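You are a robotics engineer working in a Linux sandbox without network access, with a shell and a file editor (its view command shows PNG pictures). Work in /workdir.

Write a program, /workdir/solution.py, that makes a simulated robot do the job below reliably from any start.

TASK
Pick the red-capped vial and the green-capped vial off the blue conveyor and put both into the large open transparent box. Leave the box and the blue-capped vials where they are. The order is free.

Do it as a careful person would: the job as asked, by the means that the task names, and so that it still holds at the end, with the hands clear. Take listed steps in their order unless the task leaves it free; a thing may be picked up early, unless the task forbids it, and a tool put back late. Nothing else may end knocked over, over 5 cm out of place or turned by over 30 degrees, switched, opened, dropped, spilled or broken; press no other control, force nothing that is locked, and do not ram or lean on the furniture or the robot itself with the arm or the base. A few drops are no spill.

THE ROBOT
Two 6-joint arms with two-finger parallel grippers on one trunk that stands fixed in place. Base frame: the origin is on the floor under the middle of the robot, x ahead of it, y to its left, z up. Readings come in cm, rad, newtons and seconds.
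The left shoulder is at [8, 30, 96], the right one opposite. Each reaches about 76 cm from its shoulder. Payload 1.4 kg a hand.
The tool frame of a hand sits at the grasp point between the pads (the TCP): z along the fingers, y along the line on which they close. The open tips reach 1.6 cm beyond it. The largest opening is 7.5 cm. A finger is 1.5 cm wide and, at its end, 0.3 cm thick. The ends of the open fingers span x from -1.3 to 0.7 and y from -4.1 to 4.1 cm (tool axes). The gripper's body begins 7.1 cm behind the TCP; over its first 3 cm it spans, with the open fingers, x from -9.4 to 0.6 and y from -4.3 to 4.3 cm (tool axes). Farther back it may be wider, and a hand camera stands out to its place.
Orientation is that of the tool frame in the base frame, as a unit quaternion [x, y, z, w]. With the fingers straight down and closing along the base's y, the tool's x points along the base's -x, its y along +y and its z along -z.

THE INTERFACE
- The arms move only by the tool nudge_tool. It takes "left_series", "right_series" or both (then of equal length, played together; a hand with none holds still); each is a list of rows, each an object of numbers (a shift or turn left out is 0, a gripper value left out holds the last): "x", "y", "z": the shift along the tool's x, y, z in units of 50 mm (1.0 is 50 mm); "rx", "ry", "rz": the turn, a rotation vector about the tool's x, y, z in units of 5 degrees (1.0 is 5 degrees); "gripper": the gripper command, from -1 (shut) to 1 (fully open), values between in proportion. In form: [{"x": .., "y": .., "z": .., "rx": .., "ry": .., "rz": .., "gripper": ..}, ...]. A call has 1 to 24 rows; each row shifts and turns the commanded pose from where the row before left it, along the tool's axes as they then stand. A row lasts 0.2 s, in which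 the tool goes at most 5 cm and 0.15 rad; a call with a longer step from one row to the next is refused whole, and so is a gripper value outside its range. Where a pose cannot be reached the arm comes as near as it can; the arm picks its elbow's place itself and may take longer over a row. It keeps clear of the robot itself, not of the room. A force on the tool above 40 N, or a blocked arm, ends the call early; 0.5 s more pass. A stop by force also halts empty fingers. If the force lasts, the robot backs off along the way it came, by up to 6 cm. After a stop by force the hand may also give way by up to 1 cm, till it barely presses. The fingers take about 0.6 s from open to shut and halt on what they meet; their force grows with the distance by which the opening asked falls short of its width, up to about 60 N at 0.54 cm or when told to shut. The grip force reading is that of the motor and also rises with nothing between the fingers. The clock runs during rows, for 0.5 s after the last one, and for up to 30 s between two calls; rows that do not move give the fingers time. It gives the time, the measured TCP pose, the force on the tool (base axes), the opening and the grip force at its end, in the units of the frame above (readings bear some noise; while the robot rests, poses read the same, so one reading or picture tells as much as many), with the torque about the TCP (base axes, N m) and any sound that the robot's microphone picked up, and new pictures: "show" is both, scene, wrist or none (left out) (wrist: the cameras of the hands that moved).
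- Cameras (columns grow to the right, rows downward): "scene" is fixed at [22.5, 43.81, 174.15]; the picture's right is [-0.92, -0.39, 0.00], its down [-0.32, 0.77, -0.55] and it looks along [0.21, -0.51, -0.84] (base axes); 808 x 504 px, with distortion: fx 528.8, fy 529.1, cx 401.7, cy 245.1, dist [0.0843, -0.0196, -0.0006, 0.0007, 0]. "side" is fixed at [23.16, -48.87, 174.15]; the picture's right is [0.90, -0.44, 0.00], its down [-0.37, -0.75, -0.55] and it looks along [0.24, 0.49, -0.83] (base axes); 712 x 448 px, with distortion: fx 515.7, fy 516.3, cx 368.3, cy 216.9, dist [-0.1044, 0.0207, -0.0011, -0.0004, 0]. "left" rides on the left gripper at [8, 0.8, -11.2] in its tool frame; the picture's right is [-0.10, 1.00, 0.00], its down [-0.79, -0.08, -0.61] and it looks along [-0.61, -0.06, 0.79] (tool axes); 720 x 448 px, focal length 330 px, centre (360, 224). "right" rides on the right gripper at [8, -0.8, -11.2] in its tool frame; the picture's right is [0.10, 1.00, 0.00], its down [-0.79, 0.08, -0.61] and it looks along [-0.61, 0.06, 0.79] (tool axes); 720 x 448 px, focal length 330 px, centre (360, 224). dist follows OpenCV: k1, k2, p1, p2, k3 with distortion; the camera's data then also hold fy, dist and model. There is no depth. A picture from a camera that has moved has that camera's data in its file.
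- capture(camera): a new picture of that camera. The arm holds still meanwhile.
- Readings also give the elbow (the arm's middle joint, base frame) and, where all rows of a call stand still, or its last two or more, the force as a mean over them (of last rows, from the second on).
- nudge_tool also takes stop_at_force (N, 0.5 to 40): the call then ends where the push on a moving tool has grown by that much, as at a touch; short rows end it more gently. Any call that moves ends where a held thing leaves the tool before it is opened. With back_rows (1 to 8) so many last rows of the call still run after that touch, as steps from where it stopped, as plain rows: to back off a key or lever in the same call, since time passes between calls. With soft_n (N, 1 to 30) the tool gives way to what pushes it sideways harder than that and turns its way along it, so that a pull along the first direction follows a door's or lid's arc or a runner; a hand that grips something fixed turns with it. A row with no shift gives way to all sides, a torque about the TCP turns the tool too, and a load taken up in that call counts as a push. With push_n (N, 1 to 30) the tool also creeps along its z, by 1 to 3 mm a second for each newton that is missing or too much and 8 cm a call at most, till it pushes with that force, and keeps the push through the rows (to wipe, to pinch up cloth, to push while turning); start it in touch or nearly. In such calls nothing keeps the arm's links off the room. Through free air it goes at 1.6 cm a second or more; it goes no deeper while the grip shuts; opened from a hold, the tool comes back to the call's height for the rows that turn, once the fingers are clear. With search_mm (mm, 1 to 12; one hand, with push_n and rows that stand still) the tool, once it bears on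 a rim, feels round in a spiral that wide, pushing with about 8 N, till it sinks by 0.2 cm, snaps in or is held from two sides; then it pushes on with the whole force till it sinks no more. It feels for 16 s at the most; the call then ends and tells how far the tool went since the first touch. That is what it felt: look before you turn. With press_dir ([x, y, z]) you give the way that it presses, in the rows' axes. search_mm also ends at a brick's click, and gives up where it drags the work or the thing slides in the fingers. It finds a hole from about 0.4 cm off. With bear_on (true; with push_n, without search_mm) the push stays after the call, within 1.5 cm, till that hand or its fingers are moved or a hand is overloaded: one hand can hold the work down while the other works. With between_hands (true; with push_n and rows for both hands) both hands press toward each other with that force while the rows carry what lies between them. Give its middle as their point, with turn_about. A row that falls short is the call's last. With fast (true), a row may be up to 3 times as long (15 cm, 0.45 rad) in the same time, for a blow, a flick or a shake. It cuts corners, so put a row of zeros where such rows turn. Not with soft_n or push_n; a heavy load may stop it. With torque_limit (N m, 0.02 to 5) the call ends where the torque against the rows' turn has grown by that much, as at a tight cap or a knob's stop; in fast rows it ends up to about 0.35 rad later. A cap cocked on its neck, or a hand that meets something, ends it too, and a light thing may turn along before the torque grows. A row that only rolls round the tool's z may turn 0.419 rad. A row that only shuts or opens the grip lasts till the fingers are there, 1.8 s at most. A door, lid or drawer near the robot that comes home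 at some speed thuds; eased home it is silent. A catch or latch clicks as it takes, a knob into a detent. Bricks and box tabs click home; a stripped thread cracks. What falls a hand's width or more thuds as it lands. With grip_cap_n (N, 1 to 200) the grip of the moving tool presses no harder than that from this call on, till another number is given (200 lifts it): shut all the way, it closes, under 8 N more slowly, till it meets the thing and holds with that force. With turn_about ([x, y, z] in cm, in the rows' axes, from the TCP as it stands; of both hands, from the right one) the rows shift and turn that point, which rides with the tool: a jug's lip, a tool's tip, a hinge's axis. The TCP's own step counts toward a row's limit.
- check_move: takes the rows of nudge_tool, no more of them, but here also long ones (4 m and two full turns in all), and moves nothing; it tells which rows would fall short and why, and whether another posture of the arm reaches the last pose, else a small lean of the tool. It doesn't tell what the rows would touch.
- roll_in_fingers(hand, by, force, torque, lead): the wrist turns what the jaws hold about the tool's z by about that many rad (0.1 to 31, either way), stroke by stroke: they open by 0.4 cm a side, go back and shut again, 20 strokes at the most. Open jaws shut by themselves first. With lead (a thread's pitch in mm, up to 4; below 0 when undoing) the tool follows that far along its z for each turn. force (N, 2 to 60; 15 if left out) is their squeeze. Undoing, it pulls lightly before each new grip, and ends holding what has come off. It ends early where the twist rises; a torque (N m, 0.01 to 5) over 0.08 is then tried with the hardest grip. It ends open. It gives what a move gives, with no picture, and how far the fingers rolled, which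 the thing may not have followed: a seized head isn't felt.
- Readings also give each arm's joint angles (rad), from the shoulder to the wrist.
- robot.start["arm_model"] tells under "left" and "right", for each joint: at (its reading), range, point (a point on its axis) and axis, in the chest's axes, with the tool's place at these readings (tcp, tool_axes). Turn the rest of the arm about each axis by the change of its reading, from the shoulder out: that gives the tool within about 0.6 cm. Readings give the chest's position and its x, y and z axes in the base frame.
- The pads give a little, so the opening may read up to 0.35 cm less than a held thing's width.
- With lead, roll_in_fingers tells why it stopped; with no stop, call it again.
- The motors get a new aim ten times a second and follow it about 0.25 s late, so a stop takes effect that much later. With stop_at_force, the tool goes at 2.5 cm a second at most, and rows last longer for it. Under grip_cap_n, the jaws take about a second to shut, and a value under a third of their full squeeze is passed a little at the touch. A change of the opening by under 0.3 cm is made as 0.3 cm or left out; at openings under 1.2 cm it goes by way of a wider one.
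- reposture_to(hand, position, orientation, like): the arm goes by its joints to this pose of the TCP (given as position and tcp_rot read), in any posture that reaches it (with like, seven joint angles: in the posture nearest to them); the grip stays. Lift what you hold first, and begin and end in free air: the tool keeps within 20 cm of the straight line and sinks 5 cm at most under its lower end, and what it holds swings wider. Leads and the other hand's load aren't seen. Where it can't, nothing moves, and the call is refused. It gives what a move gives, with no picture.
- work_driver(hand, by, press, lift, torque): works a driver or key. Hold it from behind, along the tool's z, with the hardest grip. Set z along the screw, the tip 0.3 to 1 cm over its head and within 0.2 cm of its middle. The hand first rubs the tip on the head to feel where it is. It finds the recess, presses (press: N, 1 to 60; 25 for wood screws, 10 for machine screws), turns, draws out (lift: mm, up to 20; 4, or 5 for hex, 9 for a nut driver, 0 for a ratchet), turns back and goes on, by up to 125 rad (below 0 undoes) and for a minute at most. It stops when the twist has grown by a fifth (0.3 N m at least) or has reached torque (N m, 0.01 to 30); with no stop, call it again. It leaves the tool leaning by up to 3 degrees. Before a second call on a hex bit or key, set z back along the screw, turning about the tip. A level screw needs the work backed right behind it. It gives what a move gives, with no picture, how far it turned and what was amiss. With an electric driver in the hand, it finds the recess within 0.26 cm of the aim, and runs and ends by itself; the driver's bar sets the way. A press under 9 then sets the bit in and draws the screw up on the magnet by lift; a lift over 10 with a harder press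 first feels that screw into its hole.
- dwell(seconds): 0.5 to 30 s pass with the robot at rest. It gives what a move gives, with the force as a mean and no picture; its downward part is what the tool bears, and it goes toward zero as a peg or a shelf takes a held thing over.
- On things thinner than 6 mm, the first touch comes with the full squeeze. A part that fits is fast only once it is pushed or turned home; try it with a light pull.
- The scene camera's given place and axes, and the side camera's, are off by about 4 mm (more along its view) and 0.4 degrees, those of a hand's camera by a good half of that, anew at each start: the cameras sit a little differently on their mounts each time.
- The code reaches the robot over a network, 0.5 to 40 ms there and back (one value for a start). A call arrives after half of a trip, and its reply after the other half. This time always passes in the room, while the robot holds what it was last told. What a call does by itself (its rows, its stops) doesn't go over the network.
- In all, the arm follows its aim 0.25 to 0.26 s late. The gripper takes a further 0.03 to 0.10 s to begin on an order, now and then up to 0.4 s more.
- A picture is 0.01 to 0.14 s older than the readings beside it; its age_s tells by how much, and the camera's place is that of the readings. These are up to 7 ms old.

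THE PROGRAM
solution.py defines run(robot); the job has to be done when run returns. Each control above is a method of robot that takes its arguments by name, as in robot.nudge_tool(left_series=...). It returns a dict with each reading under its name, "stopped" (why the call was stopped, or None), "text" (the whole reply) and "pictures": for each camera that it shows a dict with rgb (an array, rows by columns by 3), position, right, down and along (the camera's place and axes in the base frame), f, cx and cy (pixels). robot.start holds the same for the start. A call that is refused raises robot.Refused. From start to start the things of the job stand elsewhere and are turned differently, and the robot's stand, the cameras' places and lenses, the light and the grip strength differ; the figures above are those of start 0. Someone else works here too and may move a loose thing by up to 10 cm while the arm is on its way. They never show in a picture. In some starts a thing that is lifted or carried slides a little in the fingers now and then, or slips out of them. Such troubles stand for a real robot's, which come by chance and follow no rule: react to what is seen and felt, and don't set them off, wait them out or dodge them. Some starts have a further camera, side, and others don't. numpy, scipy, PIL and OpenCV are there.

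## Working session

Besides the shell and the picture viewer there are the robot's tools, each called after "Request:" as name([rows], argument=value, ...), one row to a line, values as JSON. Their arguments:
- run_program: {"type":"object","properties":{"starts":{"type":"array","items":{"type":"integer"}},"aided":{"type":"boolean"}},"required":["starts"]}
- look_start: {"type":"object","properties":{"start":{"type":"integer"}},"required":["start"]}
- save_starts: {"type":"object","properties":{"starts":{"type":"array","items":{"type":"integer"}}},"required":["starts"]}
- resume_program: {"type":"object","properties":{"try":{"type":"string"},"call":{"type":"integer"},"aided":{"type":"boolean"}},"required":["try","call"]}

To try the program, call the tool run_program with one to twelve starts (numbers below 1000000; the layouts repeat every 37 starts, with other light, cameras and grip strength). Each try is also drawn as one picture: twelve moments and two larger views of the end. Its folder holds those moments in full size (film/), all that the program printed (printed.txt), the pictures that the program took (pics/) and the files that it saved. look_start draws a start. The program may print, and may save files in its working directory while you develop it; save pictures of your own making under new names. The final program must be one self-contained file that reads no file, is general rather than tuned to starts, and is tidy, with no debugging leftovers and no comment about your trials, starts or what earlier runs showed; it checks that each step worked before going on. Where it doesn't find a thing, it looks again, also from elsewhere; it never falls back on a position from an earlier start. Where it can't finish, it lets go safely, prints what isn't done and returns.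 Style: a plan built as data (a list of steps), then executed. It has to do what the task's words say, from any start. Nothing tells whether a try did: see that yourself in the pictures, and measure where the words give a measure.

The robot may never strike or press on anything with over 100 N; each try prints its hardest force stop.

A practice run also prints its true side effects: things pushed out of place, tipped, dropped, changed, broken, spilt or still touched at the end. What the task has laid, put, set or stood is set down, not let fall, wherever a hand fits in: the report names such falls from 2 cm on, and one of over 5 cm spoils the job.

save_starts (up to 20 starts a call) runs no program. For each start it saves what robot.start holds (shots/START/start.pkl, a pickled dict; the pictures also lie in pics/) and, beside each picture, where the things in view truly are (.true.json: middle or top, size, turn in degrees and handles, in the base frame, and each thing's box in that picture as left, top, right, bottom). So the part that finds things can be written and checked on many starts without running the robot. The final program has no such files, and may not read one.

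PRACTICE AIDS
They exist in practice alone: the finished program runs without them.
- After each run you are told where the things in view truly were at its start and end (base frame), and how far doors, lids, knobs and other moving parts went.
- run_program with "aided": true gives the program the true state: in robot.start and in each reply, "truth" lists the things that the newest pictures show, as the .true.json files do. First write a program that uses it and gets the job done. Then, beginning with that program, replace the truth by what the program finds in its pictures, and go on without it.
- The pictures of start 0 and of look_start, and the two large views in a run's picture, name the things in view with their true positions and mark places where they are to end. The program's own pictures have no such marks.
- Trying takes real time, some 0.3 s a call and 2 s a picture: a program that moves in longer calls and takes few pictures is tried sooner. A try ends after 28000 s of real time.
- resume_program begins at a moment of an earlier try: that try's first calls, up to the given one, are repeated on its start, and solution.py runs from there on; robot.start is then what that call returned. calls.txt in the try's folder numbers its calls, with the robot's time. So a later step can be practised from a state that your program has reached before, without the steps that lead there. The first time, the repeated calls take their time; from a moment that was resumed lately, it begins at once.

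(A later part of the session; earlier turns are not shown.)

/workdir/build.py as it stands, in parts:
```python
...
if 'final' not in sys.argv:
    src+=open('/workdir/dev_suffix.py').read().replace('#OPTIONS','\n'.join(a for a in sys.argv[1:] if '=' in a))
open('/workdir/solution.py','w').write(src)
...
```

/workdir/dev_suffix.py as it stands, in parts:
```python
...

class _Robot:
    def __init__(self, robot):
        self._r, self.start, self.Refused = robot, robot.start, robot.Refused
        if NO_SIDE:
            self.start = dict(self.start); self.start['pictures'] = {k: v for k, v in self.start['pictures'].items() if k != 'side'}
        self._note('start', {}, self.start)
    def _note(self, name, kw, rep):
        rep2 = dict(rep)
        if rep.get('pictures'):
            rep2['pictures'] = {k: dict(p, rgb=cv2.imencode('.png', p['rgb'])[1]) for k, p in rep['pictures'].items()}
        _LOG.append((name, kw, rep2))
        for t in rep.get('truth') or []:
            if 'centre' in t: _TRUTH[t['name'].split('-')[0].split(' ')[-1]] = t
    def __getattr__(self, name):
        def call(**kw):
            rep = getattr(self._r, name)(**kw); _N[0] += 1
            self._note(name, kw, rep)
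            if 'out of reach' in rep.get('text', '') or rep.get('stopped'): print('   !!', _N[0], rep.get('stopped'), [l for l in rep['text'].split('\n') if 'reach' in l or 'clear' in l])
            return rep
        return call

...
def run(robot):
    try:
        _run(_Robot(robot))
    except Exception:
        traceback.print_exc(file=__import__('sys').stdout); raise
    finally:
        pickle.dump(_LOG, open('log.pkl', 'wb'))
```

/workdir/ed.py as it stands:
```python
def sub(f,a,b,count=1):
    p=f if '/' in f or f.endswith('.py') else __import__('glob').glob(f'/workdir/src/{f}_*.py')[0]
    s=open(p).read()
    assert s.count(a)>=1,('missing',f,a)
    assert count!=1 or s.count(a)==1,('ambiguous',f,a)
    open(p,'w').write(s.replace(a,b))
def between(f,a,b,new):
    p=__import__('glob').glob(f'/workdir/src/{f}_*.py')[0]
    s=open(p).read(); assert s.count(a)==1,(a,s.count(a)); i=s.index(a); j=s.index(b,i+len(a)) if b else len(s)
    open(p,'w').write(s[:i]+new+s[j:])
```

Request:
run_program(starts=[1,2,3,4,5,6], aided=true)

```text
start 1: the program ran to its end; ended at 127 s after 83 calls; force stops 0; side effects: none; picture: runs/006_start1/film.png
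truly, at the start (base frame, cm): red-capped vial middle [61.9, 2.3, 91.4], turned 147.0 degrees; transparent box top [67.0, -10.0, 89.8], turned 132.0 degrees; green-capped vial middle [72.1, -19.8, 91.2], turned 45.0 degrees; blue-capped vial middle [63.7, 11.7, 91.4], turned -10.0 degrees; blue-capped vial middle [67.9, 14.6, 91.4], turned -109.0 degrees; transparent box middle [67.0, -10.0, 92.3], turned 132.0 degrees; flip-off cap middle [72.1, -19.8, 93.1], turned 45.0 degrees; blue-capped vial middle [67.5, 10.0, 91.4], turned 130.0 degrees; blue-capped vial middle [70.7, 12.7, 91.4], turned -13.0 degrees; blue-capped vial middle [68.8, 6.7, 91.4], turned 64.0 degrees; blue-capped vial middle [73.4, 10.8, 91.4], turned 179.0 degrees; blue-capped vial middle [71.8, 4.5, 91.4], turned -64.0 degrees; blue-capped vial middle [74.8, 7.8, 91.4], turned -147.0 degrees; blue-capped vial middle [70.9, -1.2, 91.4], turned -149.0 degrees; box of nitrile gloves middle [60.8, -67.9, 89.3], turned 45.0 degrees; blue-capped vial middle [73.9, -3.1, 91.4], turned -36.0 degrees
truly, at the end (base frame, cm): red-capped vial middle [61.9, 2.3, 91.4], turned 147.0 degrees; transparent box top [67.0, -10.0, 89.8], turned 132.0 degrees; green-capped vial middle [72.1, -19.8, 91.2], turned 45.0 degrees; blue-capped vial middle [63.7, 11.7, 91.4], turned -10.0 degrees; blue-capped vial middle [67.9, 14.6, 91.4], turned -109.0 degrees; blue-capped vial middle [67.5, 10.0, 91.4], turned 130.0 degrees; blue-capped vial middle [70.7, 12.7, 91.4], turned -13.0 degrees; transparent box middle [67.0, -10.0, 92.3], turned 132.0 degrees; blue-capped vial middle [68.8, 6.7, 91.4], turned 64.0 degrees; blue-capped vial middle [73.4, 10.8, 91.4], turned 179.0 degrees; blue-capped vial middle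 [71.8, 4.5, 91.4], turned -64.0 degrees; blue-capped vial middle [74.8, 7.8, 91.4], turned -147.0 degrees; blue-capped vial middle [70.9, -1.2, 91.4], turned -149.0 degrees; box of nitrile gloves middle [60.8, -67.9, 89.3], turned 45.0 degrees
l green [ 71.95 -19.    93.04]  seen 1/3 true [72.1, -19.8, 91.2] tilt 0 d [-0.15  0.8 ]
  stance [61.41  2.89 92.7 ] h31 t52 l0 o3.8 room 1.36 c 0.00
DESCEND #47 right red
   settle #50 left [-0.02 -0.02 -1.13]
   look #51 r at [61.44  2.92 98.33] n=23 shift [-0.    0.06 -1.71] twist [-0.61  3.41 -2.21] sd [0.04 0.04 0.03] w 3.81 F [0.8, 1.8, 0.7] 0.6s
   vial red [61.65  3.06 93.08]  seen 1/1 true [61.9, 2.3, 91.4] tilt 0 d [-0.25  0.76]
   look #53 r at [61.18  2.83 95.62] n=11 shift [-0.04  0.08 -1.71] twist [-0.52  3.46 -2.2 ] sd [0.06 0.05 0.04] w 3.81 F [3.5, 1.6, 0.1] 0.7s
   vial red [61.65  3.11 93.05]  seen 1/1 true [61.9, 2.3, 91.4] tilt 0 d [-0.25  0.81]
   look #56 r at [61.34  2.81 93.65] n=8 shift [-0.01  0.01 -1.75] twist [-0.58  3.73 -2.06] sd [0.07 0.07 0.05] w 3.81 F [6.3, 2.8, 0.0] 0.4s
   vial red [61.81  3.16 93.01]  seen 1/1 true [61.9, 2.3, 91.4] tilt 0 d [-0.09  0.86]
   look #61 r at [61.42  2.83 92.72] n=5 shift [ 0.01  0.01 -1.7 ] twist [-0.61  3.49 -2.28] sd [0.07 0.07 0.05] w 3.81 F [2.5, 2.1, 0.7] 0.5s
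   vial red [64.27  5.03 92.93]  seen 1/1 true [61.9, 2.3, 91.4] tilt 0 d [2.37 2.73]
Setback: the red vial is not where it was.
BACK_OFF #61
SURVEY #66
   box True [66.75 -9.2 ] 132.6 scores [0.74, 0.39] d [-0.25  0.8 ] 0.6 0.3s
   vial red [61.76  3.12 93.03]  seen 2/2 true [61.9, 2.3, 91.4] tilt 0 d [-0.14  0.82]
   vial green [ 72.03 -18.86  93.04]  seen 1/2 true [72.1, -19.8, 91.2] tilt 0 d [-0.07  0.94]
ORDER [('right', 'green'), ('right', 'red')] 7.1s
APPROACH #68 right green
   look #72 r at [ 54.99 -13.33 102.05] n=18 shift [-0.3   0.1  -0.98] twist [-0.5   3.04 -2.19] sd [0.07 0.1  0.09] w 2.81 F [-6.5, -3.1, -3.7] 0.5s
   box True [66.8  -9.19] 132.7 scores [0.54, 0.38, 0.91] d [-0.2   0.81] 0.7 0.2s
   vial red [61.8   3.1  93.02]  seen 3/3 true [61.9, 2.3, 91.4] tilt 0 d [-0.1  0.8]
   vial green [ 72.06 -18.92  93.01]  seen 3/3 true [72.1, -19.8, 91.2] tilt 0 d [-0.04  0.88]
   look #79 r at [ 72.27 -18.48 100.89] n=15 shift [ 0.17  0.74 -1.68] twist [-2.26  2.23 -0.16] sd [0.05 0.09 0.07] w 2.81 F [0.3, -0.3, -1.3] 0.8s
   box True [66.83 -9.17] 132.3 scores [0.96, 0.39, 0.48] d [-0.17  0.83] 0.3 0.2s
   vial red [61.76  3.03 92.98]  seen 3/3 true [61.9, 2.3, 91.4] tilt 0 d [-0.14  0.73]
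   vial green [ 76.87 -12.6   90.3 ] [-0.74  0.68  0.  ] seen 1/3 true [72.1, -19.8, 91.2] tilt 0 d [5.98 6.1 ]
Setback: the right hand cannot take the green vial.
BACK_OFF #79
Not done: red and green vial not put into the box.

start 2: the program ran to its end; ended at 175 s after 141 calls; force stops 0; side effects: none; picture: runs/006_start2/film.png
truly, at the start (base frame, cm): red-capped vial middle [53.1, 6.0, 91.4], turned 110.0 degrees; transparent box top [59.8, -5.3, 89.8], turned 135.0 degrees; green-capped vial middle [68.6, -16.3, 91.2], turned 45.0 degrees; blue-capped vial middle [60.2, 15.3, 91.4], turned -10.0 degrees; blue-capped vial middle [64.3, 18.1, 91.4], turned -109.0 degrees; blue-capped vial middle [64.0, 13.5, 91.4], turned 130.0 degrees; blue-capped vial middle [67.1, 16.2, 91.4], turned -13.0 degrees; transparent box middle [59.8, -5.3, 92.3], turned 135.0 degrees; flip-off cap middle [68.6, -16.3, 93.1], turned 45.0 degrees; blue-capped vial middle [65.3, 10.2, 91.4], turned 64.0 degrees; blue-capped vial middle [69.8, 14.4, 91.4], turned 179.0 degrees; blue-capped vial middle [68.2, 8.0, 91.4], turned -64.0 degrees; blue-capped vial middle [71.2, 11.3, 91.4], turned -147.0 degrees; box of nitrile gloves middle [57.3, -64.3, 89.3], turned 45.0 degrees; blue-capped vial middle [67.3, 2.3, 91.4], turned -149.0 degrees; blue-capped vial middle [71.6, 5.6, 91.4], turned 78.0 degrees
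truly, at the end (base frame, cm): red-capped vial middle [58.2, -3.3, 91.8], turned 108.0 degrees; transparent box top [59.8, -5.3, 89.8], turned 135.0 degrees; green-capped vial middle [62.5, -5.1, 91.6], turned 46.0 degrees; blue-capped vial middle [60.2, 15.3, 91.4], turned -10.0 degrees; blue-capped vial middle [64.3, 18.1, 91.4], turned -109.0 degrees; blue-capped vial middle [64.0, 13.5, 91.4], turned 130.0 degrees; blue-capped vial middle [67.1, 16.2, 91.4], turned -13.0 degrees; transparent box middle [59.8, -5.3, 92.3], turned 135.0 degrees; blue-capped vial middle [65.3, 10.2, 91.4], turned 64.0 degrees; flip-off cap middle [62.5, -5.1, 93.5], turned 46.0 degrees; blue-capped vial middle [69.8, 14.4, 91.4], turned 179.0 degrees; blue-capped vial middle [68.2, 8.0, 91.4], turned -64.0 degrees; blue-capped vial middle [71.2, 11.3, 91.4], turned -147.0 degrees; blue-capped vial middle [67.3, 2.3, 91.4], turned -149.0 degrees; blue-capped vial middle [71.6, 5.6, 91.4], turned 78.0 degrees; blue-capped vial middle [73.9, 8.1, 91.4], turned -127.0 degrees
15  5.12 99.54] n=24 shift [-0.6  -1.62 -1.21] twist [ 3.02  4.14 -0.92] sd [0.06 0.04 0.05] w 1.48 F [0.9, 0.2, 0.6] 0.6s
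   hold [-0.39  0.    0.04] [-0.58 -0.   -0.81] foot [52.59  5.46 96.22] [96.2, 100.1] 3 gf 15.3
CARRY #99 right red
   settle #100 left [0.14 0.01 0.41]
   look #103 r at [ 57.14  -4.3  100.03] n=22 shift [-0.95 -1.41 -1.32] twist [ 2.17  4.48 -0.5 ] sd [0.05 0.05 0.05] w 1.48 F [-8.1, -3.3, -3.9] 0.6s
   hold [-0.41  0.    0.01] [-0.58 -0.   -0.81] foot [57.5  -3.95 96.73] [96.7, 100.6] 2 gf 15.5
   look #106 r at [ 57.14  -4.3  100.03] n=23 shift [-0.95 -1.41 -1.33] twist [ 2.16  4.45 -0.49] sd [0.03 0.04 0.04] w 1.48 F [-8.8, -4.3, -3.7] 0.5s
   box True [59.45 -6.05] 134.9 scores [0.6, 0.79, 0.73] d [-0.35 -0.75] -0.1 0.3s
   vial green [62.23 -5.85 93.41]  seen 3/3 true [62.5, -5.1, 91.6] tilt 0 d [-0.27 -0.75]
LOWER #106 right red
   look #109 r at [57.36 -4.55 98.39] n=20 shift [-0.94 -1.45 -1.29] twist [ 2.15  4.36 -0.46] sd [0.04 0.04 0.04] w 1.48 F [-7.0, -3.9, -3.0] 0.4s
   hold [-0.4   0.    0.02] [-0.58 -0.   -0.81] foot [57.69 -4.3  95.08] [95.2, 99.0] 0 gf 14.9
   look #112 r at [57.65 -4.62 95.8 ] n=16 shift [-0.77 -1.54 -1.27] twist [ 2.26  4.42 -0.37] sd [0.05 0.05 0.05] w 1.48 F [2.9, 1.4, 0.3] 0.5s
   hold [-0.4   0.    0.03] [-0.58 -0.   -0.81] foot [57.91 -4.45 92.47] [92.6, 96.4] 1 gf 15.5
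   settle #116 left [-0.08 -0.1  -1.13]
   look #117 r at [57.67 -4.37 95.64] n=18 shift [-0.6  -1.55 -1.12] twist [ 2.38  4.43 -0.38] sd [0.05 0.04 0.05] w 1.48 F [-4.1, -2.6, -1.8] 0.5s
   hold [-0.37  0.    0.06] [-0.58 -0.   -0.81] foot [57.98 -4.15 92.28] [92.4, 96.2] 0 gf 14.8
  stance [57.41 -4.48 93.16] h36 t36 l0 o2.8 room 1.66 c -0.14
RELEASE #119 right red
   settle #127 left [ 0.12 -0.01  0.51]
   look #135 r at [ 47.09  -9.78 100.88] n=10 shift [-0.71 -1.8  -0.72] twist [ 2.87  3.44 -1.02] sd [0.1  0.12 0.15] w 2.79 F [5.3, 2.2, 2.4] 0.6s
   box True [59.46 -6.12] 134.2 scores [0.61, 0.8, 0.87] d [-0.34 -0.82] -0.8 0.2s
   vial red [57.93 -4.07 93.35]  seen 3/3 true [58.2, -3.3, 91.8] tilt 0 d [-0.27 -0.77]
   vial green [62.25 -5.89 93.39]  seen 2/3 true [62.5, -5.1, 91.6] tilt 0 d [-0.25 -0.79]
WITHDRAW #135
VERIFY #139
SURVEY #139
   box True [59.56 -6.13] 134.4 scores [0.68, 0.77] d [-0.24 -0.83] -0.6 0.2s
   vial red [58.   -4.11 93.38]  seen 2/2 true [58.2, -3.3, 91.8] tilt 0 d [-0.2  -0.81]
   vial green [62.25 -5.88 93.39]  seen 2/2 true [62.5, -5.1, 91.6] tilt 0 d [-0.25 -0.78]
Both vials are in the box.

start 3: the program ran to its end; ended at 278 s after 221 calls; force stops 0; side effects: none; picture: runs/006_start3/film.png
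truly, at the start (base frame, cm): red-capped vial middle [55.2, 15.8, 91.4], turned 110.0 degrees; transparent box top [59.6, -4.0, 89.8], turned 124.0 degrees; green-capped vial middle [68.6, -16.3, 91.2], turned 45.0 degrees; blue-capped vial middle [60.2, 15.3, 91.4], turned -10.0 degrees; blue-capped vial middle [64.3, 18.1, 91.4], turned -109.0 degrees; blue-capped vial middle [64.0, 13.5, 91.4], turned 130.0 degrees; blue-capped vial middle [67.1, 16.2, 91.4], turned -13.0 degrees; flip-off cap middle [68.6, -16.3, 93.1], turned 45.0 degrees; blue-capped vial middle [65.3, 10.2, 91.4], turned 64.0 degrees; transparent box middle [59.6, -4.0, 92.3], turned 124.0 degrees; blue-capped vial middle [69.8, 14.4, 91.4], turned 179.0 degrees; blue-capped vial middle [68.2, 8.0, 91.4], turned -64.0 degrees; blue-capped vial middle [71.2, 11.3, 91.4], turned -147.0 degrees; box of nitrile gloves middle [57.3, -64.3, 89.3], turned 45.0 degrees; blue-capped vial middle [67.3, 2.3, 91.4], turned -149.0 degrees; blue-capped vial middle [71.6, 5.6, 91.4], turned 78.0 degrees
truly, at the end (base frame, cm): red-capped vial middle [59.0, -1.8, 91.8], turned 94.0 degrees; transparent box top [59.6, -4.0, 89.8], turned 123.0 degrees; green-capped vial middle [61.8, -4.7, 91.6], turned 59.0 degrees; blue-capped vial middle [60.2, 15.3, 91.4], turned -10.0 degrees; blue-capped vial middle [64.3, 18.1, 91.4], turned -109.0 degrees; blue-capped vial middle [64.0, 13.5, 91.4], turned 130.0 degrees; blue-capped vial middle [67.1, 16.2, 91.4], turned -13.0 degrees; blue-capped vial middle [65.3, 10.2, 91.4], turned 64.0 degrees; transparent box middle [59.6, -4.0, 92.3], turned 123.0 degrees; flip-off cap middle [61.8, -4.7, 93.5], turned 59.0 degrees; blue-capped vial middle [69.8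, 14.4, 91.4], turned 179.0 degrees; blue-capped vial middle [68.2, 8.0, 91.4], turned -64.0 degrees; blue-capped vial middle [71.2, 11.3, 91.4], turned -147.0 degrees; box of nitrile gloves middle [57.3, -64.3, 89.3], turned 45.0 degrees; blue-capped vial middle [67.3, 2.3, 91.4], turned -149.0 degrees; blue-capped vial middle [71.6, 5.6, 91.4], turned 78.0 degrees
.4, 0.4, -1.7] 0.4s
   hold [-0.25  0.    0.52] [-0.75  0.   -0.67] foot [56.15 15.58 90.43] [90.6, 94.5] 0 gf 13.2
   look #184 l at [ 55.58  15.6  100.24] n=9 shift [ 0.44 -0.32  0.23] twist [-0.71 -1.2  -0.23] sd [0.08 0.06 0.06] w 1.45 F [0.2, 0.1, -1.4] 0.5s
   hold [-0.25  0.    0.52] [-0.75  0.   -0.67] foot [56.11 15.45 96.54] [96.8, 100.6] 0 gf 13.4
CARRY #184 left red
   look #187 l at [ 59.52  -1.87 100.28] n=17 shift [ 0.45 -0.26  0.06] twist [-1.06 -0.89 -0.11] sd [0.07 0.05 0.06] w 1.45 F [1.0, 0.1, 0.3] 0.4s
   hold [-0.25  0.    0.52] [-0.75  0.   -0.67] foot [59.98 -2.12 96.59] [96.8, 100.7] 1 gf 12.7
   look #190 l at [ 59.52  -1.88 100.28] n=17 shift [ 0.46 -0.26  0.06] twist [-1.07 -0.91 -0.11] sd [0.05 0.04 0.04] w 1.45 F [1.0, -0.4, -0.3] 0.2s
   box True [59.97 -3.95] 123.5 scores [0.75, 0.84, 0.39] d [0.37 0.05] 0.5 0.2s
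   vial green [62.19 -4.65 93.41]  seen 3/3 true [61.8, -4.7, 91.6] tilt 0 d [0.39 0.05]
LOWER #190 left red
   look #192 l at [59.34 -2.04 98.18] n=14 shift [ 0.37 -0.38  0.05] twist [-1.23 -0.83 -0.21] sd [0.08 0.05 0.05] w 1.45 F [7.4, -3.6, 1.8] 0.5s
   hold [-0.23  0.    0.54] [-0.75  0.   -0.67] foot [59.77 -2.29 94.44] [94.6, 98.5] 1 gf 13.0
   look #197 l at [59.49 -1.91 96.61] n=7 shift [ 0.37 -0.47  0.08] twist [-0.58 -0.82  0.38] sd [0.09 0.08 0.06] w 1.45 F [2.6, -2.0, 0.0] 0.6s
   hold [-0.24  0.    0.53] [-0.75  0.   -0.67] foot [59.96 -2.22 92.89] [93.1, 96.9] 0 gf 13.7
   look #200 l at [59.69 -1.9  95.02] n=7 shift [ 0.51 -0.51  0.02] twist [-1.25 -0.65  0.06] sd [0.14 0.05 0.06] w 1.45 F [4.4, -2.3, 0.3] 0.7s
   hold [-0.24  0.    0.53] [-0.75  0.   -0.67] foot [60.17 -2.17 91.3 ] [91.6, 95.4] 0 gf 13.7
  stance [59.51 -1.85 93.54] h-32 t48 l0 o2.8 room 1.23 c -0.12
RELEASE #203 left red
   look #218 l at [ 49.99   2.49 100.21] n=21 shift [ 0.61 -0.35 -0.13] twist [-1.02 -1.06 -0.14] sd [0.07 0.06 0.08] w 2.76 F [4.7, -1.2, 0.5] 0.6s
   box True [59.95 -3.95] 123.2 scores [0.65, 0.93, 0.73] d [0.35 0.05] 0.2 0.4s
   vial red [59.29 -1.86 93.37]  seen 3/3 true [59.0, -1.8, 91.8] tilt 0 d [ 0.29 -0.06]
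   vial green [62.19 -4.67 93.4 ]  seen 3/3 true [61.8, -4.7, 91.6] tilt 0 d [0.39 0.03]
WITHDRAW #218
VERIFY #219
SURVEY #219
   box True [59.96 -3.94] 123.4 scores [0.85, 0.92] d [0.36 0.06] 0.4 0.2s
   vial red [59.31 -1.77 93.38]  seen 2/2 true [59.0, -1.8, 91.8] tilt 0 d [0.31 0.03]
   vial green [62.13 -4.64 93.38]  seen 2/2 true [61.8, -4.7, 91.6] tilt 0 d [0.33 0.06]
Both vials are in the box.

start 4: the program ran to its end; ended at 164 s after 130 calls; force stops 0; side effects: none; picture: runs/006_start4/film.png
truly, at the start (base frame, cm): red-capped vial middle [54.6, 2.7, 91.4], turned -124.0 degrees; transparent box top [59.8, -12.4, 89.8], turned 135.0 degrees; green-capped vial middle [68.6, -23.3, 91.2], turned 45.0 degrees; transparent box middle [59.8, -12.4, 92.3], turned 135.0 degrees; flip-off cap middle [68.6, -23.3, 93.1], turned 45.0 degrees; blue-capped vial middle [60.2, 8.2, 91.4], turned -10.0 degrees; blue-capped vial middle [64.3, 11.1, 91.4], turned -109.0 degrees; blue-capped vial middle [64.0, 6.5, 91.4], turned 130.0 degrees; blue-capped vial middle [67.1, 9.2, 91.4], turned -13.0 degrees; blue-capped vial middle [65.3, 3.1, 91.4], turned 64.0 degrees; blue-capped vial middle [67.3, -4.8, 91.4], turned -149.0 degrees; blue-capped vial middle [69.8, 7.3, 91.4], turned 179.0 degrees; blue-capped vial middle [70.4, -6.6, 91.4], turned -36.0 degrees; blue-capped vial middle [73.1, -9.0, 91.4], turned 105.0 degrees; blue-capped vial middle [75.4, -11.9, 91.4], turned 169.0 degrees; blue-capped vial middle [71.2, 4.2, 91.4], turned -147.0 degrees
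truly, at the end (base frame, cm): red-capped vial middle [59.4, -10.8, 91.8], turned -139.0 degrees; transparent box top [59.8, -12.4, 89.8], turned 135.0 degrees; green-capped vial middle [63.3, -13.7, 91.6], turned 39.0 degrees; transparent box middle [59.8, -12.4, 92.3], turned 135.0 degrees; blue-capped vial middle [60.2, 8.2, 91.4], turned -10.0 degrees; flip-off cap middle [63.3, -13.7, 93.5], turned 39.0 degrees; blue-capped vial middle [64.3, 11.1, 91.4], turned -109.0 degrees; blue-capped vial middle [64.0, 6.5, 91.4], turned 130.0 degrees; blue-capped vial middle [67.1, 9.2, 91.4], turned -13.0 degrees; blue-capped vial middle [65.3, 3.1, 91.4], turned 64.0 degrees; blue-capped vial middle [69.8, 7.3, 91.4], turned 179.0 degrees; blue-capped vial middle [67.3, -4.8, 91.4], turned -149.0 degrees; blue-capped vial middle [71.2, 4.2, 91.4], turned -147.0 degrees; blue-capped vial middle [68.2, 1.0, 91.4], turned -64.0 degrees; blue-capped vial middle [70.4, -6.6, 91.4], turned -36.0 degrees; blue-capped vial middle [73.1, -9.0, 91.4], turned 105.0 degrees
 [91.6, 95.4] 1 gf 10.8
   settle #96 left [ 0.04  0.02 -0.47]
   look #97 r at [ 55.19   2.51 101.12] n=23 shift [ 1.32  0.1  -1.04] twist [ 2.27  2.67 -1.72] sd [0.06 0.04 0.05] w 1.48 F [-5.9, -4.2, -3.7] 0.5s
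   hold [-0.13  0.    0.52] [-0.59  0.   -0.81] foot [55.72  2.87 97.27] [97.5, 101.4] 3 gf 10.9
CARRY #97 right red
   look #99 r at [ 59.89 -10.5  101.17] n=21 shift [ 1.28  0.17 -0.87] twist [ 2.16  2.52 -1.76] sd [0.05 0.06 0.06] w 1.48 F [-8.4, -2.6, -3.3] 0.5s
   hold [-0.12  0.    0.53] [-0.59  0.   -0.81] foot [ 60.31 -10.36  97.27] [97.6, 101.4] 0 gf 10.8
   look #102 r at [ 59.89 -10.5  101.17] n=21 shift [ 1.28  0.17 -0.87] twist [ 2.17  2.53 -1.76] sd [0.04 0.05 0.05] w 1.48 F [-8.2, -2.3, -3.6] 0.6s
   box True [ 60.74 -12.36] 135.4 scores [0.48, 0.97, 0.54] d [0.94 0.04] 0.4 0.3s
   vial green [ 64.29 -13.66  93.38]  seen 3/3 true [63.3, -13.7, 91.6] tilt 0 d [0.99 0.04]
LOWER #102 right red
   look #106 r at [ 59.99 -10.81  98.45] n=19 shift [ 1.28  0.17 -0.96] twist [ 2.22  2.68 -1.77] sd [0.04 0.05 0.06] w 1.48 F [7.7, 2.6, 2.9] 0.4s
   hold [-0.04  0.    0.64] [-0.59  0.   -0.81] foot [ 60.38 -10.68  94.42] [94.7, 98.5] 0 gf 10.9
   look #108 r at [ 60.01 -10.82  97.26] n=16 shift [ 1.28  0.08 -0.98] twist [ 2.37  2.6  -1.53] sd [0.04 0.05 0.05] w 1.48 F [7.6, 3.1, 2.9] 0.6s
   hold [-0.05  0.    0.63] [-0.59  0.   -0.81] foot [ 60.39 -10.7   93.24] [93.5, 97.3] 1 gf 10.4
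   look #110 r at [ 60.05 -10.77  95.51] n=11 shift [ 1.3   0.09 -0.98] twist [ 2.2   2.69 -1.5 ] sd [0.05 0.05 0.05] w 1.48 F [6.9, 2.5, 1.1] 0.4s
   hold [-0.02  0.    0.66] [-0.59  0.   -0.81] foot [ 60.45 -10.64  91.44] [91.7, 95.5] 0 gf 10.3
  stance [ 59.98 -10.72  93.74] h18 t36 l0 o2.8 room 2.17 c -0.20
RELEASE #115 right red
   look #127 r at [ 49.21 -15.77 100.8 ] n=8 shift [ 1.2   0.28 -0.75] twist [ 2.61  2.35 -1.45] sd [0.12 0.13 0.16] w 2.77 F [4.6, 2.1, 2.2] 0.6s
   box True [ 60.73 -12.37] 135.3 scores [0.52, 0.99, 0.52] d [0.93 0.03] 0.3 0.3s
   vial red [ 60.28 -10.65  93.38]  seen 3/3 true [59.4, -10.8, 91.8] tilt 0 d [0.88 0.15]
   vial green [ 64.32 -13.69  93.38]  seen 2/3 true [63.3, -13.7, 91.6] tilt 0 d [1.02 0.01]
WITHDRAW #127
VERIFY #128
SURVEY #128
   box True [ 60.74 -12.39] 135.2 scores [0.54, 0.99] d [0.94 0.01] 0.2 0.2s
   vial red [ 60.37 -10.81  93.37]  seen 2/2 true [59.4, -10.8, 91.8] tilt 0 d [ 0.97 -0.01]
   vial green [ 64.32 -13.68  93.38]  seen 2/2 true [63.3, -13.7, 91.6] tilt 0 d [1.02 0.02]
Both vials are in the box.

start 5: the program ran to its end; ended at 180 s after 138 calls; force stops 0; side effects: none; picture: runs/006_start5/film.png
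truly, at the start (base frame, cm): red-capped vial middle [45.9, 5.2, 91.4], turned 59.0 degrees; transparent box top [54.9, -7.6, 89.8], turned -44.0 degrees; green-capped vial middle [61.5, -16.3, 91.2], turned 45.0 degrees; blue-capped vial middle [53.1, 15.3, 91.4], turned -10.0 degrees; blue-capped vial middle [57.3, 18.1, 91.4], turned -109.0 degrees; blue-capped vial middle [56.9, 13.5, 91.4], turned 130.0 degrees; blue-capped vial middle [60.1, 16.2, 91.4], turned -13.0 degrees; flip-off cap middle [61.5, -16.3, 93.1], turned 45.0 degrees; transparent box middle [54.9, -7.6, 92.3], turned -44.0 degrees; blue-capped vial middle [58.2, 10.2, 91.4], turned 64.0 degrees; blue-capped vial middle [62.8, 14.4, 91.4], turned 179.0 degrees; blue-capped vial middle [61.2, 8.0, 91.4], turned -64.0 degrees; blue-capped vial middle [64.1, 11.3, 91.4], turned -147.0 degrees; blue-capped vial middle [60.3, 2.3, 91.4], turned -149.0 degrees; blue-capped vial middle [64.5, 5.6, 91.4], turned 78.0 degrees; blue-capped vial middle [66.8, 8.1, 91.4], turned -127.0 degrees
truly, at the end (base frame, cm): red-capped vial middle [53.4, -5.8, 91.8], turned 42.0 degrees; transparent box top [54.9, -7.6, 89.8], turned -44.0 degrees; green-capped vial middle [58.5, -8.7, 91.6], turned 10.0 degrees; blue-capped vial middle [53.1, 15.3, 91.4], turned -10.0 degrees; blue-capped vial middle [57.3, 18.1, 91.4], turned -109.0 degrees; blue-capped vial middle [56.9, 13.5, 91.4], turned 130.0 degrees; blue-capped vial middle [60.1, 16.2, 91.4], turned -13.0 degrees; blue-capped vial middle [58.2, 10.2, 91.4], turned 64.0 degrees; blue-capped vial middle [62.8, 14.4, 91.4], turned 179.0 degrees; transparent box middle [54.9, -7.6, 92.3], turned -44.0 degrees; flip-off cap middle [58.5, -8.7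, 93.5], turned 10.0 degrees; blue-capped vial middle [61.2, 8.0, 91.4], turned -64.0 degrees; blue-capped vial middle [64.1, 11.3, 91.4], turned -147.0 degrees; blue-capped vial middle [60.3, 2.3, 91.4], turned -149.0 degrees; blue-capped vial middle [64.5, 5.6, 91.4], turned 78.0 degrees; blue-capped vial middle [66.8, 8.1, 91.4], turned -127.0 degrees
  0.    0.11] [-0.79  0.   -0.61] foot [ 60.99 -15.93  90.54] [90.5, 93.9] 1 gf 13.9
   look #102 r at [ 60.58 -16.15  99.51] n=20 shift [-1.53  0.04  0.51] twist [ 1.61 -1.3  -4.27] sd [0.04 0.07 0.05] w 1.38 F [1.9, 1.6, -0.8] 0.4s
   hold [-0.53  0.    0.11] [-0.79  0.   -0.61] foot [ 60.81 -15.7   96.34] [96.2, 99.7] 2 gf 13.8
CARRY #102 right green
   look #105 r at [ 57.7   -8.65 100.01] n=22 shift [-1.52  0.34  0.93] twist [-0.02 -3.72 -1.94] sd [0.04 0.05 0.06] w 1.38 F [-1.5, -1.5, -2.9] 0.9s
   hold [-0.54  0.    0.1 ] [-0.79  0.   -0.61] foot [58.1  -8.28 96.85] [96.9, 100.4] 3 gf 14.2
   look #108 r at [ 57.71  -8.63 100.06] n=24 shift [-1.52  0.35  0.94] twist [ 0.01 -3.7  -1.94] sd [0.03 0.03 0.04] w 1.38 F [-0.6, -0.4, -3.0] 0.5s
   box True [54.32 -7.52] 135.8 scores [0.67, 0.83, 0.3] d [-0.58  0.08] -0.2 0.3s
   vial red [52.83 -5.75 93.43]  seen 3/3 true [53.4, -5.8, 91.8] tilt 0 d [-0.57  0.05]
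LOWER #108 right green
   look #113 r at [57.9  -8.61 98.11] n=16 shift [-1.43  0.39  1.06] twist [ 0.29 -3.7  -1.86] sd [0.04 0.04 0.04] w 1.38 F [2.0, 0.2, 1.4] 0.6s
   hold [-0.56  0.    0.09] [-0.79  0.   -0.61] foot [58.27 -8.46 94.95] [95.0, 98.4] 1 gf 13.8
   look #115 r at [57.7  -8.6  96.05] n=12 shift [-1.54  0.44  1.02] twist [ 0.29 -3.62 -2.09] sd [0.06 0.06 0.05] w 1.38 F [-0.4, -0.6, -0.5] 0.6s
   hold [-0.56  0.    0.09] [-0.79  0.   -0.61] foot [58.08 -8.43 92.89] [92.9, 96.3] 1 gf 13.9
   look #118 r at [57.85 -8.62 94.31] n=5 shift [-1.54  0.44  1.01] twist [ 0.21 -3.46 -2.16] sd [0.06 0.07 0.05] w 1.38 F [-1.9, -0.6, 1.4] 0.4s
   hold [-0.56  0.    0.09] [-0.79  0.   -0.61] foot [58.21 -8.44 91.16] [91.2, 94.6] 1 gf 13.9
  stance [57.85 -8.7  93.02] h25 t52 l-0 o2.8 room 1.17 c -0.12
RELEASE #121 right green
   look #134 r at [ 43.69 -12.57 100.41] n=12 shift [-1.24  0.51  0.5 ] twist [ 0.82 -3.64 -1.67] sd [0.12 0.1  0.14] w 2.78 F [0.3, -0.2, 1.9] 0.5s
   box True [54.36 -7.56] 136.1 scores [0.63, 0.92, 0.79] d [-0.54  0.04] 0.1 0.2s
   vial red [52.84 -5.75 93.41]  seen 2/3 true [53.4, -5.8, 91.8] tilt 0 d [-0.56  0.05]
   vial green [57.91 -8.5  93.41]  seen 3/3 true [58.5, -8.7, 91.6] tilt 0 d [-0.59  0.2 ]
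WITHDRAW #134
VERIFY #136
SURVEY #136
   box True [54.3  -7.48] 136.3 scores [0.21, 0.93] d [-0.6   0.12] 0.3 0.1s
   vial red [52.75 -5.73 93.39]  seen 1/2 true [53.4, -5.8, 91.8] tilt 0 d [-0.65  0.07]
   vial green [57.89 -8.58 93.39]  seen 1/2 true [58.5, -8.7, 91.6] tilt 0 d [-0.61  0.12]
Both vials are in the box.

start 6: the program ran to its end; ended at 179 s after 139 calls; force stops 0; side effects: none; picture: runs/006_start6/film.png
truly, at the start (base frame, cm): red-capped vial middle [47.2, 2.6, 91.4], turned -146.0 degrees; transparent box top [56.2, -3.2, 89.8], turned -48.0 degrees; green-capped vial middle [68.6, -16.3, 91.2], turned 45.0 degrees; blue-capped vial middle [60.2, 15.3, 91.4], turned -10.0 degrees; blue-capped vial middle [64.3, 18.1, 91.4], turned -109.0 degrees; blue-capped vial middle [64.0, 13.5, 91.4], turned 130.0 degrees; blue-capped vial middle [67.1, 16.2, 91.4], turned -13.0 degrees; transparent box middle [56.2, -3.2, 92.3], turned -48.0 degrees; flip-off cap middle [68.6, -16.3, 93.1], turned 45.0 degrees; blue-capped vial middle [65.3, 10.2, 91.4], turned 64.0 degrees; blue-capped vial middle [69.8, 14.4, 91.4], turned 179.0 degrees; blue-capped vial middle [68.2, 8.0, 91.4], turned -64.0 degrees; blue-capped vial middle [71.2, 11.3, 91.4], turned -147.0 degrees; box of nitrile gloves middle [57.3, -64.3, 89.3], turned 45.0 degrees; blue-capped vial middle [67.3, 2.3, 91.4], turned -149.0 degrees; blue-capped vial middle [71.6, 5.6, 91.4], turned 78.0 degrees
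truly, at the end (base frame, cm): red-capped vial middle [53.1, -0.9, 91.8], turned -143.0 degrees; transparent box top [56.2, -3.2, 89.8], turned -48.0 degrees; green-capped vial middle [57.0, -1.4, 91.6], turned 72.0 degrees; blue-capped vial middle [60.2, 15.3, 91.4], turned -10.0 degrees; blue-capped vial middle [64.3, 18.1, 91.4], turned -109.0 degrees; blue-capped vial middle [64.0, 13.5, 91.4], turned 130.0 degrees; blue-capped vial middle [67.1, 16.2, 91.4], turned -13.0 degrees; transparent box middle [56.2, -3.2, 92.3], turned -48.0 degrees; blue-capped vial middle [65.3, 10.2, 91.4], turned 64.0 degrees; flip-off cap middle [57.0, -1.4, 93.5], turned 72.0 degrees; blue-capped vial middle [69.8, 14.4, 91.4], turned 179.0 degrees; blue-capped vial middle [68.2, 8.0, 91.4], turned -64.0 degrees; blue-capped vial middle [71.2, 11.3, 91.4], turned -147.0 degrees; blue-capped vial middle [67.3, 2.3, 91.4], turned -149.0 degrees; box of nitrile gloves middle [57.3, -64.3, 89.3], turned 45.0 degrees; blue-capped vial middle [71.6, 5.6, 91.4], turned 78.0 degrees
  0.   -0.81] foot [46.91  2.73 90.39] [90.5, 94.3] 1 gf 14.9
   look #103 l at [ 46.72   3.02 100.04] n=12 shift [-0.93  0.02  0.17] twist [ 0.19 -1.35 -2.52] sd [0.09 0.07 0.06] w 1.46 F [-0.9, -0.5, -1.8] 0.4s
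   hold [-0.35  0.    0.19] [-0.59  0.   -0.81] foot [46.97  2.75 96.55] [96.8, 100.6] 0 gf 15.2
CARRY #103 left red
   look #106 l at [52.77 -0.86 99.92] n=15 shift [-0.87 -0.03  0.11] twist [ 0.27 -1.23 -2.51] sd [0.09 0.06 0.06] w 1.46 F [-0.1, -1.0, 0.3] 0.5s
   hold [-0.35  0.    0.19] [-0.59  0.   -0.81] foot [53.12 -1.27 96.45] [96.7, 100.6] 3 gf 15.2
   look #109 l at [52.79 -0.87 99.91] n=17 shift [-0.85 -0.04  0.1 ] twist [ 0.26 -1.22 -2.49] sd [0.07 0.05 0.05] w 1.46 F [0.8, 0.3, 0.4] 0.5s
   box True [55.97 -2.96] 131.4 scores [0.53, 0.86, 0.7] d [-0.23  0.24] -0.6 0.3s
   vial green [56.82 -1.24 93.4 ]  seen 3/3 true [57.0, -1.4, 91.6] tilt 0 d [-0.18  0.16]
LOWER #109 left red
   look #112 l at [52.76 -0.59 98.71] n=15 shift [-0.83  0.05  0.12] twist [ 0.11 -1.17 -2.65] sd [0.07 0.05 0.05] w 1.46 F [3.1, -1.6, 2.0] 0.5s
   hold [-0.35  0.    0.19] [-0.59  0.   -0.81] foot [53.04 -0.87 95.22] [95.5, 99.3] 0 gf 15.3
   look #115 l at [52.65 -0.64 96.03] n=10 shift [-0.82  0.05  0.07] twist [ 0.1  -1.13 -2.65] sd [0.07 0.04 0.05] w 1.46 F [6.8, -4.0, 0.7] 0.5s
   hold [-0.34  0.    0.21] [-0.59  0.   -0.81] foot [52.94 -0.91 92.53] [92.8, 96.6] 0 gf 14.9
   look #117 l at [52.57 -0.62 95.01] n=7 shift [-0.78  0.05  0.07] twist [-0.04 -1.09 -2.74] sd [0.07 0.04 0.05] w 1.46 F [4.0, -2.8, 1.4] 0.4s
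   hold [-0.35  0.    0.2 ] [-0.59  0.   -0.81] foot [52.86 -0.88 91.51] [91.8, 95.6] 0 gf 14.9
  stance [52.62 -0.71 93.34] h-45 t36 l-0 o2.8 room 1.13 c -0.09
RELEASE #125 left red
   settle #130 left [-0.02  0.03  0.52]
   look #136 l at [ 42.94   5.4  100.91] n=21 shift [-0.65 -0.02  0.01] twist [ 0.6  -1.46 -2.8 ] sd [0.1  0.05 0.08] w 2.76 F [1.8, -0.1, 0.5] 0.6s
   box True [55.97 -3.02] 131.4 scores [0.53, 0.88, 0.39] d [-0.23  0.18] -0.6 0.2s
   vial red [52.98 -0.64 93.38]  seen 3/3 true [53.1, -0.9, 91.8] tilt 0 d [-0.12  0.26]
   vial green [56.76 -1.29 93.41]  seen 3/3 true [57.0, -1.4, 91.6] tilt 0 d [-0.24  0.11]
WITHDRAW #136
VERIFY #137
SURVEY #137
   box True [55.98 -2.85] 132.1 scores [0.67, 0.84] d [-0.22  0.35] 0.1 0.2s
   vial red [52.86 -0.62 93.37]  seen 2/2 true [53.1, -0.9, 91.8] tilt 0 d [-0.24  0.28]
   vial green [56.77 -1.17 93.38]  seen 2/2 true [57.0, -1.4, 91.6] tilt 0 d [-0.23  0.23]
Both vials are in the box.
```

```bash
cd /workdir; python - <<'EOF'
from ed import *
sub('dev_suffix.py','class _Robot:','''import builtins
_TRACE = open('trace.txt', 'w')
def print(*a, **k):
    builtins.print(*a, file=_TRACE, flush=True)
    if a and str(a[0]).startswith(('Setback', 'Not done', 'Both', 'Traceback')): builtins.print(*a)

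class _Robot:''')
sub('dev_suffix.py',"traceback.print_exc(file=__import__('sys').stdout); raise","print(traceback.format_exc()); raise")
EOF
head -48 runs/006_start1/printed.txt | cut -c1-170; grep -n "Setback\|^[A-Z]\|stance\|!!" runs/006_start3/printed.txt | cut -c1-150; grep -c Setback runs/006_start*/printed.txt
```

```text
SURVEY #0
   box True [66.75 -9.21] 132.7 scores [0.98, 0.39] d [-0.25  0.79] 0.7 5.1s
   vial red [61.75  3.1  93.03]  seen 2/2 true [61.9, 2.3, 91.4] tilt 0 d [-0.15  0.8 ]
   vial green [ 72.02 -18.93  93.02]  seen 2/2 true [72.1, -19.8, 91.2] tilt 0 d [-0.08  0.87]
ORDER [('right', 'red'), ('right', 'green')] 7.2s
APPROACH #2 right red
   look #8 r at [ 55.06 -13.07 100.23] n=21 shift [-0.41  0.05 -0.92] twist [-0.6   3.   -2.06] sd [0.07 0.07 0.07] w 7.51 F [-7.4, -1.8, -3.7] 0.7s
   box True [66.79 -9.2 ] 132.6 scores [0.43, 0.35, 0.85] d [-0.21  0.8 ] 0.6 0.2s
   vial red [61.78  3.09 93.04]  seen 3/3 true [61.9, 2.3, 91.4] tilt 0 d [-0.12  0.79]
   vial green [ 71.97 -18.99  93.03]  seen 3/3 true [72.1, -19.8, 91.2] tilt 0 d [-0.13  0.81]
   look #13 r at [61.65  2.75 98.27] n=26 shift [ 0.02  0.08 -1.66] twist [-0.38  3.4  -2.26] sd [0.04 0.04 0.03] w 3.81 F [-6.0, -3.4, -1.9] 0.7s
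   box True [66.84 -9.11] 132.2 scores [0.98, 0.09, 0.35] d [-0.16  0.89] 0.2 0.2s
   vial red [61.74  3.14 93.05]  seen 2/3 true [61.9, 2.3, 91.4] tilt 0 d [-0.16  0.84]
   vial green [ 71.93 -19.01  93.04]  seen 1/3 true [72.1, -19.8, 91.2] tilt 0 d [-0.17  0.79]
  stance [61.42  2.87 92.7 ] h31 t52 l0 o3.8 room 1.39 c 0.00
DESCEND #13 right red
   look #17 r at [61.34  2.88 97.08] n=23 shift [-0.03  0.08 -1.76] twist [-0.64  3.43 -2.23] sd [0.04 0.04 0.03] w 3.81 F [-0.4, -1.1, -1.5] 0.4s
   vial red [61.62  3.04 93.07]  seen 1/1 true [61.9, 2.3, 91.4] tilt 0 d [-0.28  0.74]
   look #20 r at [61.31  2.71 95.48] n=9 shift [-0.03  0.04 -1.74] twist [-0.67  3.54 -2.29] sd [0.05 0.05 0.04] w 3.81 F [6.9, 3.5, 1.8] 0.6s
   vial red [61.64  3.06 93.07]  seen 1/1 true [61.9, 2.3, 91.4] tilt 0 d [-0.26  0.76]
   look #22 r at [61.35  2.78 94.33] n=6 shift [-0.04  0.03 -1.75] twist [-0.7   3.48 -2.16] sd [0.07 0.06 0.05] w 3.81 F [5.8, 3.7, 1.2] 0.4s
   vial red [61.63  3.09 93.05]  seen 1/1 true [61.9, 2.3, 91.4] tilt 0 d [-0.27  0.79]
   look #31 r at [61.29  2.82 92.73] n=5 shift [-0.01  0.02 -1.64] twist [-0.59  3.37 -2.25] sd [0.07 0.07 0.07] w 3.81 F [-5.8, -3.0, 0.3] 0.5s
   vial red [64.21  5.03 92.91]  seen 1/1 true [61.9, 2.3, 91.4] tilt 0 d [2.31 2.73]
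Setback: the red vial is not where it was.
BACK_OFF #31
SURVEY #35
   box True [66.75 -9.22] 132.6 scores [0.73, 0.39] d [-0.25  0.78] 0.6 0.2s
   vial red [61.77  3.14 93.02]  seen 2/2 true [61.9, 2.3, 91.4] tilt 0 d [-0.13  0.84]
   vial green [ 72.03 -18.86  93.04]  seen 1/2 true [72.1, -19.8, 91.2] tilt 0 d [-0.07  0.94]
ORDER [('right', 'red'), ('right', 'green')] 7.1s
APPROACH #37 right red
   look #42 r at [ 54.98 -13.09 101.73] n=17 shift [-0.37  0.18 -1.03] twist [-0.34  2.96 -2.08] sd [0.07 0.09 0.09] w 2.81 F [-6.3, -1.9, -2.2] 0.6s
   box True [66.79 -9.14] 132.3 scores [0.54, 0.36, 0.91] d [-0.21  0.86] 0.3 0.3s
   vial red [61.76  3.1  93.03]  seen 3/3 true [61.9, 2.3, 91.4] tilt 0 d [-0.14  0.8 ]
   vial green [ 72.02 -18.92  93.01]  seen 3/3 true [72.1, -19.8, 91.2] tilt 0 d [-0.08  0.88]
   look #47 r at [61.43  2.67 97.91] n=24 shift [-0.01  0.06 -1.66] twist [-0.34  3.38 -2.15] sd [0.05 0.05 0.04] w 3.81 F [-4.5, -2.7, -1.2] 0.7s
   box True [66.83 -9.12] 132.1 scores [0.98, 0.1, 0.35] d [-0.17  0.88] 0.1 0.3s
   vial red [61.73  3.14 93.04]  seen 2/3 true [61.9, 2.3, 91.4] tilt 0 d [-0.17  0.84]
   vial green [ 71.95 -19.    93.04]  seen 1/3 true [72.1, -19.8, 91.2] tilt 0 d [-0.15  0.8 ]
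  stance [61.41  2.89 92.7 ] h31 t52 l0 o3.8 room 1.36 c 0.00
DESCEND #47 right red
   settle #50 left [-0.02 -0.02 -1.13]
   look #51 r at [61.44  2.92 98.33] n=23 shift [-0.    0.06 -1.71] twist [-0.61  3.41 -2.21] sd [0.04 0.04 0.03] w 3.81 F [0.8, 1.8, 0.7] 0.6s
   vial red [61.65  3.06 93.08]  seen 1/1 true [61.9, 2.3, 91.4] tilt 0 d [-0.25  0.76]
   look #53 r at [61.18  2.83 95.62] n=11 shift [-0.04  0.08 -1.71] twist [-0.52  3.46 -2.2 ] sd [0.06 0.05 0.04] w 3.81 F [3.5, 1.6, 0.1] 0.7s
   vial red [61.65  3.11 93.05]  seen 1/1 true [61.9, 2.3, 91.4] tilt 0 d [-0.25  0.81]
   look #56 r at [61.34  2.81 93.65] n=8 shift [-0.01  0.01 -1.75] twist [-0.58  3.73 -2.06] sd [0.07 0.07 0.05] w 3.81 F [6.3, 2.8, 0.0] 0.4s
1:SURVEY #0
5:ORDER [('right', 'green'), ('left', 'red')] 6.3s
6:APPROACH #2 right green
16:  stance [ 68.42 -16.17  92.73] h12 t48 l0 o3.8 room 1.56 c 0.00
17:DESCEND #14 right green
28:Setback: the fingers did not get round the green vial.
29:BACK_OFF #33
31:SURVEY #37
35:ORDER [('right', 'green'), ('right', 'red')] 6.3s
36:APPROACH #39 right green
45:  stance [ 68.41 -16.19  92.71] h12 t48 l0 o3.8 room 1.56 c 0.00
46:DESCEND #49 right green
58:Setback: the fingers did not get round the green vial.
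59:BACK_OFF #72
60:SURVEY #76
64:ORDER [('right', 'green'), ('left', 'red')] 6.0s
65:APPROACH #78 right green
74:  stance [ 68.42 -16.17  92.72] h12 t48 l0 o3.8 room 1.54 c 0.00
75:DESCEND #88 right green
84:GRIP #105 right green
85:LIFT #106 right green
90:CARRY #112 right green
96:LOWER #119 right green
104:  stance [62.1  -4.27 92.9 ] h26 t48 l0 o2.8 room 1.56 c -0.16
105:RELEASE #133 right green
111:APPROACH #142 left red
120:  stance [55.19 15.79 92.74] h-16 t48 l0 o3.8 room 2.83 c 0.00
121:DESCEND #156 left red
130:GRIP #178 left red
131:LIFT #179 left red
136:CARRY #184 left red
142:LOWER #190 left red
149:  stance [59.51 -1.85 93.54] h-32 t48 l0 o2.8 room 1.23 c -0.12
150:RELEASE #203 left red
155:WITHDRAW #218
156:VERIFY #219
157:SURVEY #219
161:Both vials are in the box.
runs/006_start1/printed.txt:3
runs/006_start2/printed.txt:0
runs/006_start3/printed.txt:2
runs/006_start4/printed.txt:0
runs/006_start5/printed.txt:0
runs/006_start6/printed.txt:0
```

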